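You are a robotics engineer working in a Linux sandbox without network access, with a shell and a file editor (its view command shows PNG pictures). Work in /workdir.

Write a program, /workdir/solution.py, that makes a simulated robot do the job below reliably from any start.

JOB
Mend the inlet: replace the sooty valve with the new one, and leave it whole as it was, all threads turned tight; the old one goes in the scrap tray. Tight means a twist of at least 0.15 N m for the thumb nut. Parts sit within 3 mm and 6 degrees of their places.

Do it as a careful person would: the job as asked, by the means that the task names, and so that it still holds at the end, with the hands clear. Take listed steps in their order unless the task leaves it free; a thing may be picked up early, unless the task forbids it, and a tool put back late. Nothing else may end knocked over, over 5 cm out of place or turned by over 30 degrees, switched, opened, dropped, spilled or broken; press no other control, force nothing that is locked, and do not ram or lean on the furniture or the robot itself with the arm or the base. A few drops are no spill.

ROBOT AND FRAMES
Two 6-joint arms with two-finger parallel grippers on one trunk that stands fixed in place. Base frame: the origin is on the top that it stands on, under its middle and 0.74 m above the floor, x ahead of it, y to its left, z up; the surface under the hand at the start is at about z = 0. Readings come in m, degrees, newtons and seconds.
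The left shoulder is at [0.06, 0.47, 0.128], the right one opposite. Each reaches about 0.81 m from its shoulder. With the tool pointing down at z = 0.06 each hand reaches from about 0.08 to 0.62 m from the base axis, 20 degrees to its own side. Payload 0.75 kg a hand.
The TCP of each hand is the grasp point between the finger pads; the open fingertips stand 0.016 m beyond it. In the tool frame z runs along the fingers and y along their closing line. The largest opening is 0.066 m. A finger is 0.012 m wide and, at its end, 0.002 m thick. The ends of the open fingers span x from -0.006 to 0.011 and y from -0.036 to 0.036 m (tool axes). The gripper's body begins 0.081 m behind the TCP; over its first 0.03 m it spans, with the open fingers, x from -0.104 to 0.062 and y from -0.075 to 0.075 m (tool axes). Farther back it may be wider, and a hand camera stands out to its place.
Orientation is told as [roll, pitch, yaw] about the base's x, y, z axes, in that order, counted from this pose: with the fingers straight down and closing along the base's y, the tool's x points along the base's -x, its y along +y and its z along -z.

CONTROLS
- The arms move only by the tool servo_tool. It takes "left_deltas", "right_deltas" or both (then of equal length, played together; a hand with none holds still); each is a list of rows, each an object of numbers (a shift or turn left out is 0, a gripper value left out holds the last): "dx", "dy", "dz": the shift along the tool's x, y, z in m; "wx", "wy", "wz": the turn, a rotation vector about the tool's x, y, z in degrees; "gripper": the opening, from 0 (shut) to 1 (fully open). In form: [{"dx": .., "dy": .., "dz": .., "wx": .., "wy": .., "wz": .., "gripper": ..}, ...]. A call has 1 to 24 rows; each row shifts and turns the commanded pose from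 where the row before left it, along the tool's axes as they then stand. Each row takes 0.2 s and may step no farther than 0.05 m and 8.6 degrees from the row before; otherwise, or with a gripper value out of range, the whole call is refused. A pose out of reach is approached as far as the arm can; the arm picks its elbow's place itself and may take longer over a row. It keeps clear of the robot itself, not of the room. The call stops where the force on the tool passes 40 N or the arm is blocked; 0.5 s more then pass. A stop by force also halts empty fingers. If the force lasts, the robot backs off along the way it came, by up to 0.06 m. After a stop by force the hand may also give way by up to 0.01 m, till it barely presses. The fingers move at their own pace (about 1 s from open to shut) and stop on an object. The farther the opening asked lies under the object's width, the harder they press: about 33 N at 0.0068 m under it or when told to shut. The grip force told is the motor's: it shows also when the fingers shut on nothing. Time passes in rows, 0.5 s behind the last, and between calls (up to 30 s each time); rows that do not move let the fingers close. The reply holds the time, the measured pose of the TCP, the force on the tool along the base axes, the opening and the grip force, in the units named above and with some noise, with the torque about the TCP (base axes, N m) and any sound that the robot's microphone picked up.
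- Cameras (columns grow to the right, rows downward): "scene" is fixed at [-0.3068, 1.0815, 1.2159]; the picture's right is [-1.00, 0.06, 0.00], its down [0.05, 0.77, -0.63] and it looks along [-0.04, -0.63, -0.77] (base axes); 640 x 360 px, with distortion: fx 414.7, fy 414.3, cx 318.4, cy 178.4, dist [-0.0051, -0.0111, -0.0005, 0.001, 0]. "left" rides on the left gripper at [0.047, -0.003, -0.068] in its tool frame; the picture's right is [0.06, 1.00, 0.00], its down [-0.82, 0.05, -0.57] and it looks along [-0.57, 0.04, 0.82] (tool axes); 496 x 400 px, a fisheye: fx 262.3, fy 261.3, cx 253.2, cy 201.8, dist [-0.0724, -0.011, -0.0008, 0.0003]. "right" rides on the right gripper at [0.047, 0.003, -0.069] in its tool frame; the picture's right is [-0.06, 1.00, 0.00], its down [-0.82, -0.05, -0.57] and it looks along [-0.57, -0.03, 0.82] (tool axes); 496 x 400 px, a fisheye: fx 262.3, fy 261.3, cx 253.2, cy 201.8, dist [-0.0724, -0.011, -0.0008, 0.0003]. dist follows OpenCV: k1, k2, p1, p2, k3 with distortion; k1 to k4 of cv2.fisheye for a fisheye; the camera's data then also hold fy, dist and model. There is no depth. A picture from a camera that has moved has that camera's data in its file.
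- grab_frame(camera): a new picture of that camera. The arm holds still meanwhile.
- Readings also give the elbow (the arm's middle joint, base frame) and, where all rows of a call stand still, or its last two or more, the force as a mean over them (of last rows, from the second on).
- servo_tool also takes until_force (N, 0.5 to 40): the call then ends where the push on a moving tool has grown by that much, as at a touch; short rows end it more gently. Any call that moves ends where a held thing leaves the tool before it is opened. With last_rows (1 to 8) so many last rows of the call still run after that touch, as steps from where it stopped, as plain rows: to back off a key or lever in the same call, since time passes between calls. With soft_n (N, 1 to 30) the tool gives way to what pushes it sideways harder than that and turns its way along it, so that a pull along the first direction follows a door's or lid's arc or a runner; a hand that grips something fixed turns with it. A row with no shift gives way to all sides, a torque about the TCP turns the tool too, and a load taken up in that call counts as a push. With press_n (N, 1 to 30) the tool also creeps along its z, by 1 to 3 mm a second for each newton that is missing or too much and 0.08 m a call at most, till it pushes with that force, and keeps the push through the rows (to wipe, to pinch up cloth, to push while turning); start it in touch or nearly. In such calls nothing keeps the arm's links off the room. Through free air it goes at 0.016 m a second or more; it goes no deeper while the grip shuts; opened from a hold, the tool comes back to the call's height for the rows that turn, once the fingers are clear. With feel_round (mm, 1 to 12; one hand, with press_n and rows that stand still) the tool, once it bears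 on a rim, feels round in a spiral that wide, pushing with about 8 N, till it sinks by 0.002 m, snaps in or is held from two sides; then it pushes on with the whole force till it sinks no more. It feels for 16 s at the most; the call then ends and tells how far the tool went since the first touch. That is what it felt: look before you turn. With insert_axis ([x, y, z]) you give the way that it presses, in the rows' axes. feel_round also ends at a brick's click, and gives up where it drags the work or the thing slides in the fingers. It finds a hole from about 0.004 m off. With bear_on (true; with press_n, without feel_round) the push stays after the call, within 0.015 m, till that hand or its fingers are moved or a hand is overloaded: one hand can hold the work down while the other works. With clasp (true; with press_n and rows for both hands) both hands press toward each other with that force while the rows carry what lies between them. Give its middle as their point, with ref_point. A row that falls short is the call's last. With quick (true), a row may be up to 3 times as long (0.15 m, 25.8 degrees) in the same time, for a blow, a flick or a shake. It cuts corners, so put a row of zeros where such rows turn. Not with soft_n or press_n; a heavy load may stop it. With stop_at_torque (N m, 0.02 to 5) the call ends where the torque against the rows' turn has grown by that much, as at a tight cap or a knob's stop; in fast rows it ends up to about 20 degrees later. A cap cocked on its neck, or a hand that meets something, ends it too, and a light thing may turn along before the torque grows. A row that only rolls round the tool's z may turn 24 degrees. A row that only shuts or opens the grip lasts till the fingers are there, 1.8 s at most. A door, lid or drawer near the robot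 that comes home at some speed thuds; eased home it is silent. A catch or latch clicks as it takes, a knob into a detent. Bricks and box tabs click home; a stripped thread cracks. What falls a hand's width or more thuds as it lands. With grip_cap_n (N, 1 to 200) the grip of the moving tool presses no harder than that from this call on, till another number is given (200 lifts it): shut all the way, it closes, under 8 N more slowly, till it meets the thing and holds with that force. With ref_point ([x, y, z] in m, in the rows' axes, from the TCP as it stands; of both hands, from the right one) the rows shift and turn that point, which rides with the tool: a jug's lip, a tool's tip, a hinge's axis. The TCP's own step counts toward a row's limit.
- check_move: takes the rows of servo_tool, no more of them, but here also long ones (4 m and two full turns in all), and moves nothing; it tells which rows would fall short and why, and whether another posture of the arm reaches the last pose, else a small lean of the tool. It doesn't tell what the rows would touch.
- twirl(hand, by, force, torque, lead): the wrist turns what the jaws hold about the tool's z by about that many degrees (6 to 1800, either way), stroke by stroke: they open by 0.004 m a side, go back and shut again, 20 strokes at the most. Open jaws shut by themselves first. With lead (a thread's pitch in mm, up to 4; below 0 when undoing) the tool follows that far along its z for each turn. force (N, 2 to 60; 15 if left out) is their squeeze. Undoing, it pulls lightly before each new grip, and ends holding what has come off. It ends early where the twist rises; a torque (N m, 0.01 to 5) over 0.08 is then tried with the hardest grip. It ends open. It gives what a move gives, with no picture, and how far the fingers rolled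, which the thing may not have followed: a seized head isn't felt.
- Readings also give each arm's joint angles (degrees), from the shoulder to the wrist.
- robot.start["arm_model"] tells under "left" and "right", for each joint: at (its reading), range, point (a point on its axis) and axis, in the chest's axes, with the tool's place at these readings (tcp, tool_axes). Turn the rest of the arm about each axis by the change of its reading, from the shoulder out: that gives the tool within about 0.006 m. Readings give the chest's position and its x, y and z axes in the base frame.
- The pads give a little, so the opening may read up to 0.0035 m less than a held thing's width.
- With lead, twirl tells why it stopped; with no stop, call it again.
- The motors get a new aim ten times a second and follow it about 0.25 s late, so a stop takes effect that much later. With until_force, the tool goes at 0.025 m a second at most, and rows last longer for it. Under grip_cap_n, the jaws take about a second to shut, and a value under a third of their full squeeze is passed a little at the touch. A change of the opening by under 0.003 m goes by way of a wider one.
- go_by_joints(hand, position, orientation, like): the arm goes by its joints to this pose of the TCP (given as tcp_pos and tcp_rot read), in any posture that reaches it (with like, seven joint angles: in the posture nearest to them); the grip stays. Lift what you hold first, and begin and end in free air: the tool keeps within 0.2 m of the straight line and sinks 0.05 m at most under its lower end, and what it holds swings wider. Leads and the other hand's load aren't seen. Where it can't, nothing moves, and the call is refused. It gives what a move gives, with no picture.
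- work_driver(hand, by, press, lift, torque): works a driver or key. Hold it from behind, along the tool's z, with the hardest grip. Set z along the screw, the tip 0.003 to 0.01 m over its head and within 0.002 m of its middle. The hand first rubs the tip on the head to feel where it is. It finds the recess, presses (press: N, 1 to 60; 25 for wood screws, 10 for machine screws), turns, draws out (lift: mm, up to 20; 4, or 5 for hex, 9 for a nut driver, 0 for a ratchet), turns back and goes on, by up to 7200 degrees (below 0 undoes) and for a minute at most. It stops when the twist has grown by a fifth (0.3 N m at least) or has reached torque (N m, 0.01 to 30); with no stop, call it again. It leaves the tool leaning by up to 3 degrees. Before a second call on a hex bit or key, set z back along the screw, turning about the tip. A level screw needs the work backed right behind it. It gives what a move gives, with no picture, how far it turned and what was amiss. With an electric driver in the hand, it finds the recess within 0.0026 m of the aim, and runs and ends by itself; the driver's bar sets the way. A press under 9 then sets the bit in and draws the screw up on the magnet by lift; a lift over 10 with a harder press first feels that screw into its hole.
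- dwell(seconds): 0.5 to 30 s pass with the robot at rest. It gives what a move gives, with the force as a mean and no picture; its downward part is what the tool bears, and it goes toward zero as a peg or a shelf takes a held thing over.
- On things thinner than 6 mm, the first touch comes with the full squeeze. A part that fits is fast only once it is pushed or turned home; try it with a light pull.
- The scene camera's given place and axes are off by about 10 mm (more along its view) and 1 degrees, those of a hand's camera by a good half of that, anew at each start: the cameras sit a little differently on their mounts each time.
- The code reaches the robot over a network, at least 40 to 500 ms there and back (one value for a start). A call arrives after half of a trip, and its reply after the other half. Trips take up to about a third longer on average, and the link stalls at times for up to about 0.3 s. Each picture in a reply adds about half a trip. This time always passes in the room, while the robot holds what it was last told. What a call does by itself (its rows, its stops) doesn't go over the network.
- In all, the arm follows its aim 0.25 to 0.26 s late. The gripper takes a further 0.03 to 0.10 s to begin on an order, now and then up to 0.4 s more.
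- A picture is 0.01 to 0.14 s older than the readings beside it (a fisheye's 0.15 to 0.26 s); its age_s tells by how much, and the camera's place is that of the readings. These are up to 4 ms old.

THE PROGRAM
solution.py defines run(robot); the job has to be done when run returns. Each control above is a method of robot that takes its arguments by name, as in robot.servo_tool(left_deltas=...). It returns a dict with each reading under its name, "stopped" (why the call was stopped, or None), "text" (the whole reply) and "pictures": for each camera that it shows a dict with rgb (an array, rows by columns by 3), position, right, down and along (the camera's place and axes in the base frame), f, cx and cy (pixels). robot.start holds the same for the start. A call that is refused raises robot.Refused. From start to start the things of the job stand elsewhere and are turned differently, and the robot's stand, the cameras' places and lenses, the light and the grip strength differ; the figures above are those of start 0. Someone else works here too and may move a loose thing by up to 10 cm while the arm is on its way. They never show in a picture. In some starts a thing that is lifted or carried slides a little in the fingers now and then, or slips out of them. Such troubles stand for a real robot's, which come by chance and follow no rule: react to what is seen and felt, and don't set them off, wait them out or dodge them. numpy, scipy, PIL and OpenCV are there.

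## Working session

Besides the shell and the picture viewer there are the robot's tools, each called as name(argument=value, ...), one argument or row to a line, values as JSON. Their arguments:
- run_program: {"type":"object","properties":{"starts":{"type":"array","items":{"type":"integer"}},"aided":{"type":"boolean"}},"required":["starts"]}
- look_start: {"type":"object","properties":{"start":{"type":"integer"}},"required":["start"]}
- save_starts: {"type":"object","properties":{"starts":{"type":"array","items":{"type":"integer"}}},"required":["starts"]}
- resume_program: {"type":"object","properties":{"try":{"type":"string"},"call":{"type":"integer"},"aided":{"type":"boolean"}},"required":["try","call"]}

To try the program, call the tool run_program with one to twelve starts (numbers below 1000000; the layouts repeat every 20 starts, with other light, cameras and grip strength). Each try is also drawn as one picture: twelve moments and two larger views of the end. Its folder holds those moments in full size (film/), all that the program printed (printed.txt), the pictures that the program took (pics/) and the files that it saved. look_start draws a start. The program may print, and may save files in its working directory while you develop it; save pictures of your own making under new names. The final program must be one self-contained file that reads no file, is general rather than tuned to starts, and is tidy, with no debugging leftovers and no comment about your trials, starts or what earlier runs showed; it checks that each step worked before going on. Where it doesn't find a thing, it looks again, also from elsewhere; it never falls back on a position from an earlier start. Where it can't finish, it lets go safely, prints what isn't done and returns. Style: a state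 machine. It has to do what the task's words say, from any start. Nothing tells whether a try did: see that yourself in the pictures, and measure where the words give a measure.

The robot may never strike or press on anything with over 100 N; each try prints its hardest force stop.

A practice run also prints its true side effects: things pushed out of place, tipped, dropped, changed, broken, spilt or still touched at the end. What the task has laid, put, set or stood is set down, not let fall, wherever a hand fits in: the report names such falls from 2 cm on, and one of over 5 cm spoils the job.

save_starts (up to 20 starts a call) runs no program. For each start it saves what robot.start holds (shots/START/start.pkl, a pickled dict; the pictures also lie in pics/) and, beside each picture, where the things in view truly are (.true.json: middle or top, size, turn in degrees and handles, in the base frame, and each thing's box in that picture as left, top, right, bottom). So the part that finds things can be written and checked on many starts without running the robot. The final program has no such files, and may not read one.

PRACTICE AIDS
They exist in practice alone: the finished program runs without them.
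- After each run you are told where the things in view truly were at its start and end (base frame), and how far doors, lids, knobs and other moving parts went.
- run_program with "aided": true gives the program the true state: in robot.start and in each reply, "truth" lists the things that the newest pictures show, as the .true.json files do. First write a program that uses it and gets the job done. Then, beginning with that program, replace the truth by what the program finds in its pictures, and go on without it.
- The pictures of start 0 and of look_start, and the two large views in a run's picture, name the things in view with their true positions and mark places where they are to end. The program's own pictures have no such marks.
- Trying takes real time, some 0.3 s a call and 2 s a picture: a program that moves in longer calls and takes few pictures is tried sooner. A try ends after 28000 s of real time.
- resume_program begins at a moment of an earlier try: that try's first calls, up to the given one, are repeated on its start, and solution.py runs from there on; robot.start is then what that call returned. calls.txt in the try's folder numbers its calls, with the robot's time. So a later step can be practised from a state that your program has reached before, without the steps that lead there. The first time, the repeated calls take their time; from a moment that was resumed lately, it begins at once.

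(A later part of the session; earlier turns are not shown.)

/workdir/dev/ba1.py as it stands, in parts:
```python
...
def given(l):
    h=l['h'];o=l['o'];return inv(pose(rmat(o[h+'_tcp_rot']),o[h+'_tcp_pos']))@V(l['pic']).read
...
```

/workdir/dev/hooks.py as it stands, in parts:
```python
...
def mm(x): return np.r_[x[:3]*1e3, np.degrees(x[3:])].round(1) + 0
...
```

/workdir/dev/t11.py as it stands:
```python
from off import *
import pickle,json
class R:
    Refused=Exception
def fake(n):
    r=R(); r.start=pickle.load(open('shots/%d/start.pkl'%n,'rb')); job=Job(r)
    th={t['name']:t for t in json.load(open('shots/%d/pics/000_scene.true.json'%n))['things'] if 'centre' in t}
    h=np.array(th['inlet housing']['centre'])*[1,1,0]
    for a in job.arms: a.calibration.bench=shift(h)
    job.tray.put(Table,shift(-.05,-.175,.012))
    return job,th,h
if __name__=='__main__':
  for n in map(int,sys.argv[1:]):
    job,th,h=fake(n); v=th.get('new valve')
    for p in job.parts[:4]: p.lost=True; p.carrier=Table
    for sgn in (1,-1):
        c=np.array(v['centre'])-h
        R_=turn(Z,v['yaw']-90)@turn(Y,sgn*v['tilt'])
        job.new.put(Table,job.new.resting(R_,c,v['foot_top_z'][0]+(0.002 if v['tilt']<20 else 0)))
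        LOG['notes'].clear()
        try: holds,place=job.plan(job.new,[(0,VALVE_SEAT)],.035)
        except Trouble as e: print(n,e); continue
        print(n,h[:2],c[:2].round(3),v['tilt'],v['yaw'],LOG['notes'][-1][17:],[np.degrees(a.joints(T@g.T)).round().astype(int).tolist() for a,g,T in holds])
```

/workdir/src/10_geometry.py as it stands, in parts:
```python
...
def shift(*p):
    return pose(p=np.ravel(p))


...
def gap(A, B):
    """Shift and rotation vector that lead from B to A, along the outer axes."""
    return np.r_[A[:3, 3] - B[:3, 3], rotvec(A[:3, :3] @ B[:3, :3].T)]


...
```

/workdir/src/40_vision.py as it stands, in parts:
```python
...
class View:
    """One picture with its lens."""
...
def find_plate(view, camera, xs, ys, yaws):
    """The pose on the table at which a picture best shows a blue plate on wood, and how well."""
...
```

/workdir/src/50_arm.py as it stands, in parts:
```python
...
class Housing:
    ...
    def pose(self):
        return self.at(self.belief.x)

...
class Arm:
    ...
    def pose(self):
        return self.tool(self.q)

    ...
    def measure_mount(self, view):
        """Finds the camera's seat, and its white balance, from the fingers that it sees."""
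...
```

```bash
cd /workdir && sed -i "s/v\['foot_top_z'\]\[0\]+(0.002 if v\['tilt'\]<20 else 0)/v['foot_top_z'][0]+(0.002 if v['tilt']<20 else 0.016 if v['tilt']<60 else 0.004)/" dev/t11.py && (python3 dev/t11.py 1 4 10 11 3 > tmp/a.txt &  python3 dev/t11.py 13 15 16 6 9 14 17 18 5 8 > tmp/b.txt; wait); cat tmp/a.txt tmp/b.txt
```

```text
1 [0.21 0.02] [-0.005  0.16 ] 51 -6.0 left g26 [-5. 160. 30.] right g60 [-19. 202. 128.] to [0. 0. 104.] cpu 11.0 [[-39, -2, 140, -64, 36, 19], [81, 44, 52, -6, 37, -102]]
1 no hand can take the new valve as it lies
4 [0.31 0.02] [0.032 0.238] 51 152.0 left g27 [31. 236. 30.] right g65 [-102. 2. 128.] to [0. 0. 104.] cpu 10.2 [[-65, 9, 129, 51, 61, 117], [59, 14, 104, 61, 41, 8]]
4 [0.31 0.02] [0.032 0.238] 51 152.0 left g22 [33. 240. 30.] right g65 [-18. 121. 128.] to [0. 0. 104.] cpu 10.5 [[-11, 2, 138, -62, 49, 57], [78, 36, 68, -43, 40, -37]]
10 [0.36 0.02] [0.02  0.145] 51 30.0 left g56 [19. 147. 30.] right g66 [-97. 1. 129.] to [0. 0. 104.] cpu 9.6 [[-41, 6, 130, -61, 14, -15], [81, 16, 103, -62, 39, -38]]
10 no hand can take the new valve as it lies
11 [ 0.26 -0.03] [-0.174  0.164] 51 -92.0 left g57 [-174. 164. 18.] right g61 [-101. 2. 128.] to [0. 0. 104.] cpu 10.3 [[-57, 8, 133, -53, 58, 65], [59, 6, 118, 67, 45, 46]]
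11 [ 0.26 -0.03] [-0.174  0.164] 51 -92.0 left g52 [-174. 164. 18.] right g61 [-19. 202. 128.] to [0. 0. 104.] cpu 9.6 [[-114, 2, 142, 63, 49, 117], [78, 37, 64, -20, 37, -80]]
3 [0.31 0.02] [-0.095  0.218] 51 43.0 left g27 [-97. 220. 30.] right g65 [-102. 2. 128.] to [0. 0. 104.] cpu 8.1 [[-24, -16, 159, -78, 34, 7], [59, 14, 104, 61, 41, 8]]
3 [0.31 0.02] [-0.095  0.218] 51 43.0 left g52 [-93. 216. 30.] right g62 [-102. 2. 128.] to [0. 0. 104.] cpu 8.7 [[-67, 27, 99, 7, 97, 75], [59, 15, 104, 62, 43, 8]]
13 [0.31 0.02] [-0.156  0.154] 51 137.0 left g27 [-158. 152. 18.] right g65 [-102. 2. 128.] to [0. 0. 104.] cpu 9.1 [[-103, 13, 125, 39, 71, 105], [59, 14, 104, 61, 41, 8]]
13 [0.31 0.02] [-0.156  0.154] 51 137.0 left g51 [-154. 156. 18.] right g62 [-101. 122. 128.] to [0. 0. 104.] cpu 10.6 [[-45, 9, 129, -51, 54, 34], [70, 30, 75, 31, 36, 53]]
15 [ 0.26 -0.03] [-0.037  0.236] 51 -142.0 left g41 [-35. 234. 30.] right g61 [-101. 202. 128.] to [0. 0. 104.] cpu 9.4 [[-52, 28, 94, 0, 97, -90], [74, 35, 67, 36, 41, 18]]
15 [ 0.26 -0.03] [-0.037  0.236] 51 -142.0 left g7 [-39. 238. 30.] right g60 [-20. 203. 128.] to [0. 0. 104.] cpu 9.5 [[-90, -3, 146, 69, 43, -10], [68, 37, 67, 39, 35, 22]]
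16 no hand can take the new valve as it lies
16 no hand can take the new valve as it lies
6 [0.36 0.02] [-0.114  0.057] 0 74.0 left g62 [-114. 57. 40.] to [0. 0. 104.] cpu 1.1 [[-61, 17, 103, -11, 52, 51]]
6 [0.36 0.02] [-0.114  0.057] 0 74.0 left g62 [-114. 57. 40.] to [0. 0. 104.] cpu 0.9 [[-61, 17, 103, -11, 52, 51]]
9 [0.26 0.02] [-0.148  0.072] 0 -166.0 left g60 [-148. 72. 28.] to [0. 0. 104.] cpu 1.2 [[-82, 14, 109, 0, 57, -96]]
9 [0.26 0.02] [-0.148  0.072] 0 -166.0 left g60 [-148. 72. 28.] to [0. 0. 104.] cpu 1.2 [[-82, 14, 109, 0, 57, -96]]
14 [ 0.31 -0.03] [-0.106  0.198] 0 119.0 left g90 [-106. 198. 40.] to [0. 0. 104.] cpu 0.9 [[-65, -3, 130, 1, 41, -5]]
14 [ 0.31 -0.03] [-0.106  0.198] 0 119.0 left g90 [-106. 198. 40.] to [0. 0. 104.] cpu 0.9 [[-65, -3, 130, 1, 41, -5]]
17 [ 0.26 -0.03] [-0.118  0.116] 0 -85.0 left g65 [-118. 116. 40.] to [0. 0. 104.] cpu 1.0 [[-77, 9, 115, -2, 44, 9]]
17 [ 0.26 -0.03] [-0.118  0.116] 0 -85.0 left g65 [-118. 116. 40.] to [0. 0. 104.] cpu 1.0 [[-77, 9, 115, -2, 44, 9]]
18 [0.26 0.02] [-0.044  0.111] 0 -177.0 left g88 [-44. 111. 40.] to [0. 0. 104.] cpu 1.2 [[-66, 11, 111, 0, 58, -69]]
18 [0.26 0.02] [-0.044  0.111] 0 -177.0 left g88 [-44. 111. 40.] to [0. 0. 104.] cpu 1.0 [[-66, 11, 111, 0, 58, -69]]
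5 [ 0.31 -0.03] [-0.018  0.144] 6 158.0 left g62 [-18. 144. 36.] to [0. 0. 104.] cpu 0.9 [[-58, 14, 109, 3, 44, -38]]
5 [ 0.31 -0.03] [-0.018  0.144] 6 158.0 left g66 [-18. 144. 36.] to [0. 0. 104.] cpu 0.9 [[-66, 15, 110, 27, 46, -60]]
8 [0.31 0.02] [-0.074  0.247] 4 106.0 left g60 [-74. 247. 37.] to [0. 0. 104.] cpu 1.2 [[-47, -4, 131, -4, 54, 30]]
8 [0.31 0.02] [-0.074  0.247] 4 106.0 left g60 [-74. 247. 37.] to [0. 0. 104.] cpu 1.2 [[-52, -6, 134, 5, 51, 19]]
```

```bash
cd /workdir && cat > dev/t12.py <<'E'
from off import *
from t11 import fake
for n in range(20):
    job,th,h=fake(n); r=job.arms[0].robot; out=[]
    for a in job.arms:
        a.calibration.bench=np.eye(4)
        ok=a.measure_mount(View(r.start['pictures'][a.name]))
        s,T=find_plate(View(r.start['pictures'][a.name],a.gains),a.camera,(.12,.48),(-.2,.2),range(-20,21,10))
        out.append('%s %s %.2f %s'%(a.pose[:3,3].round(2),'' if ok else 'NOMOUNT',s,None if T is None else (mm(gap(T,shift(h)))[[0,1,5]]).round()))
    v=View(r.start['pictures']['scene']); s,T=find_plate(v,v.given,(.12,.48),(-.2,.2),range(-20,21,10))
    print(n,*out,'| %.2f'%s,None if T is None else mm(gap(T,shift(h)))[[0,1,5]].round(),v.given[:3,3].round(1),sep=' ; ')
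E
python3 dev/t12.py
```

```text
0 ; [0.3  0.47 0.32]  0.00 None ; [ 0.27 -0.22  0.3 ]  0.78 [-4. 12.  0.] ; | 0.89 ; [-24.  32.   0.] ; [-0.3  1.1  1.2]
1 ; [0.26 0.12 0.3 ]  0.70 [-2.  0.  0.] ; [ 0.28 -0.06  0.3 ]  0.68 [14.  0.  0.] ; | 0.79 ; [34.  8.  0.] ; [-0.5  0.5  1.5]
2 ; [0.28 0.07 0.3 ]  0.57 [-2. 22.  0.] ; [ 0.31 -0.17  0.3 ]  0.62 [30.  2.  0.] ; | 0.78 ; [-10.  -6.   0.] ; [-0.6 -0.2  1.6]
3 ; [0.31 0.18 0.3 ]  0.83 [10.  4.  0.] ; [ 0.26 -0.11  0.3 ]  0.72 [ 18. -32.   0.] ; | 0.76 ; [-10. -12.   0.] ; [-1.1  1.   1.3]
4 ; [0.26 0.12 0.3 ]  0.74 [-6. 16.  0.] ; [ 0.28 -0.06  0.3 ]  0.72 [10.  0.  0.] ; | 0.78 ; [-10. -16.   0.] ; [-0.7 -0.5  1.5]
5 ; [0.28 0.07 0.3 ]  0.74 [10. 10.  0.] ; [ 0.26 -0.12  0.3 ]  0.75 [-2. -6.  0.] ; | 0.83 ; [ -2. -10.   0.] ; [-0.3  0.5  1.5]
6 ; [0.27 0.1  0.3 ]  0.76 [ 0. 20.  0.] ; [ 0.26 -0.12  0.3 ]  0.83 [4. 0. 0.] ; | 0.59 ; [ 20. -12. -10.] ; [-0.8  0.4  1.6]
7 ; [0.28 0.06 0.3 ]  0.61 [ 2. 10.  0.] ; [ 0.26 -0.13  0.3 ]  0.65 [ -2. -14.   0.] ; | 0.66 ; [-30.  22.   0.] ; [-1.4 -0.2  1.5]
8 ; [0.3  0.19 0.3 ]  0.72 [ -6. -24.   0.] ; [ 0.27 -0.11  0.3 ]  0.72 [-10. -16.   0.] ; | 0.68 ; [ 18.  -8. -10.] ; [-1.1  0.5  1.5]
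9 ; [0.27 0.09 0.3 ]  0.74 [ -4. -12.   0.] ; [ 0.27 -0.11  0.3 ]  0.80 [16.  4.  0.] ; | 0.84 ; [-16. -16.   0.] ; [-0.3  0.5  1.5]
10 ; [0.26 0.13 0.3 ]  0.78 [ 4. 12.  0.] ; [ 0.27 -0.1   0.3 ]  0.75 [ 24. -16.   0.] ; | 0.76 ; [ 0. 32.  0.] ; [-0.8 -0.5  1.5]
11 ; [0.28 0.07 0.3 ]  0.77 [-8. -2.  0.] ; [ 0.31 -0.17  0.3 ]  0.81 [8. 6. 0.] ; | 0.67 ; [ -4. -14.   0.] ; [-0.4  1.1  1.3]
12 ; [0.28 0.06 0.3 ]  0.70 [-34.   0.   0.] ; [ 0.32 -0.27  0.3 ]  0.82 [-10.  12.   0.] ; | 0.67 ; [ 18. -36.   0.] ; [-0.6  1.1  1.2]
13 ; [0.26 0.12 0.3 ]  0.76 [-10.  -4.   0.] ; [ 0.27 -0.1   0.3 ]  0.69 [ 14. -20.   0.] ; | 0.71 ; [-14.  32.   0.] ; [-0.3  1.5  0.8]
14 ; [0.27 0.09 0.3 ]  0.75 [-2.  2.  0.] ; [ 0.31 -0.17  0.3 ]  0.74 [-18.  -2.   0.] ; | 0.09 ; [-154. -258.  -10.] ; [-0.7  1.4  1.1]
15 ; [0.27 0.09 0.3 ]  0.76 [  4. -18.   0.] ; [ 0.3  -0.19  0.3 ]  0.85 [ 16. -10.   0.] ; | 0.84 ; [ 0. -2.  0.] ; [-0.3  0.5  1.5]
16 ; [0.26 0.13 0.3 ]  0.81 [16.  8.  0.] ; [ 0.27 -0.09  0.3 ]  0.80 [12. -8.  0.] ; | 0.82 ; [-12.  -8.   0.] ; [-0.3  0.6  1.5]
17 ; [0.28 0.06 0.3 ]  0.77 [4. 2. 0.] ; [ 0.31 -0.17  0.3 ]  0.65 [-12.  10.   0.] ; | 0.76 ; [-32.   6.  10.] ; [-0.8 -0.4  1.5]
18 ; [0.26 0.14 0.3 ]  0.75 [-16.   8.   0.] ; [ 0.28 -0.08  0.3 ]  0.74 [-4. 12.  0.] ; | 0.60 ; [-56. -12.   0.] ; [-0.6  1.4  1.5]
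19 ; [0.26 0.13 0.3 ]  0.75 [20. 12.  0.] ; [ 0.28 -0.08  0.3 ]  0.79 [8. 8. 0.] ; | 0.76 ; [-8.  8.  0.] ; [-1.4  1.1  1.2]
```

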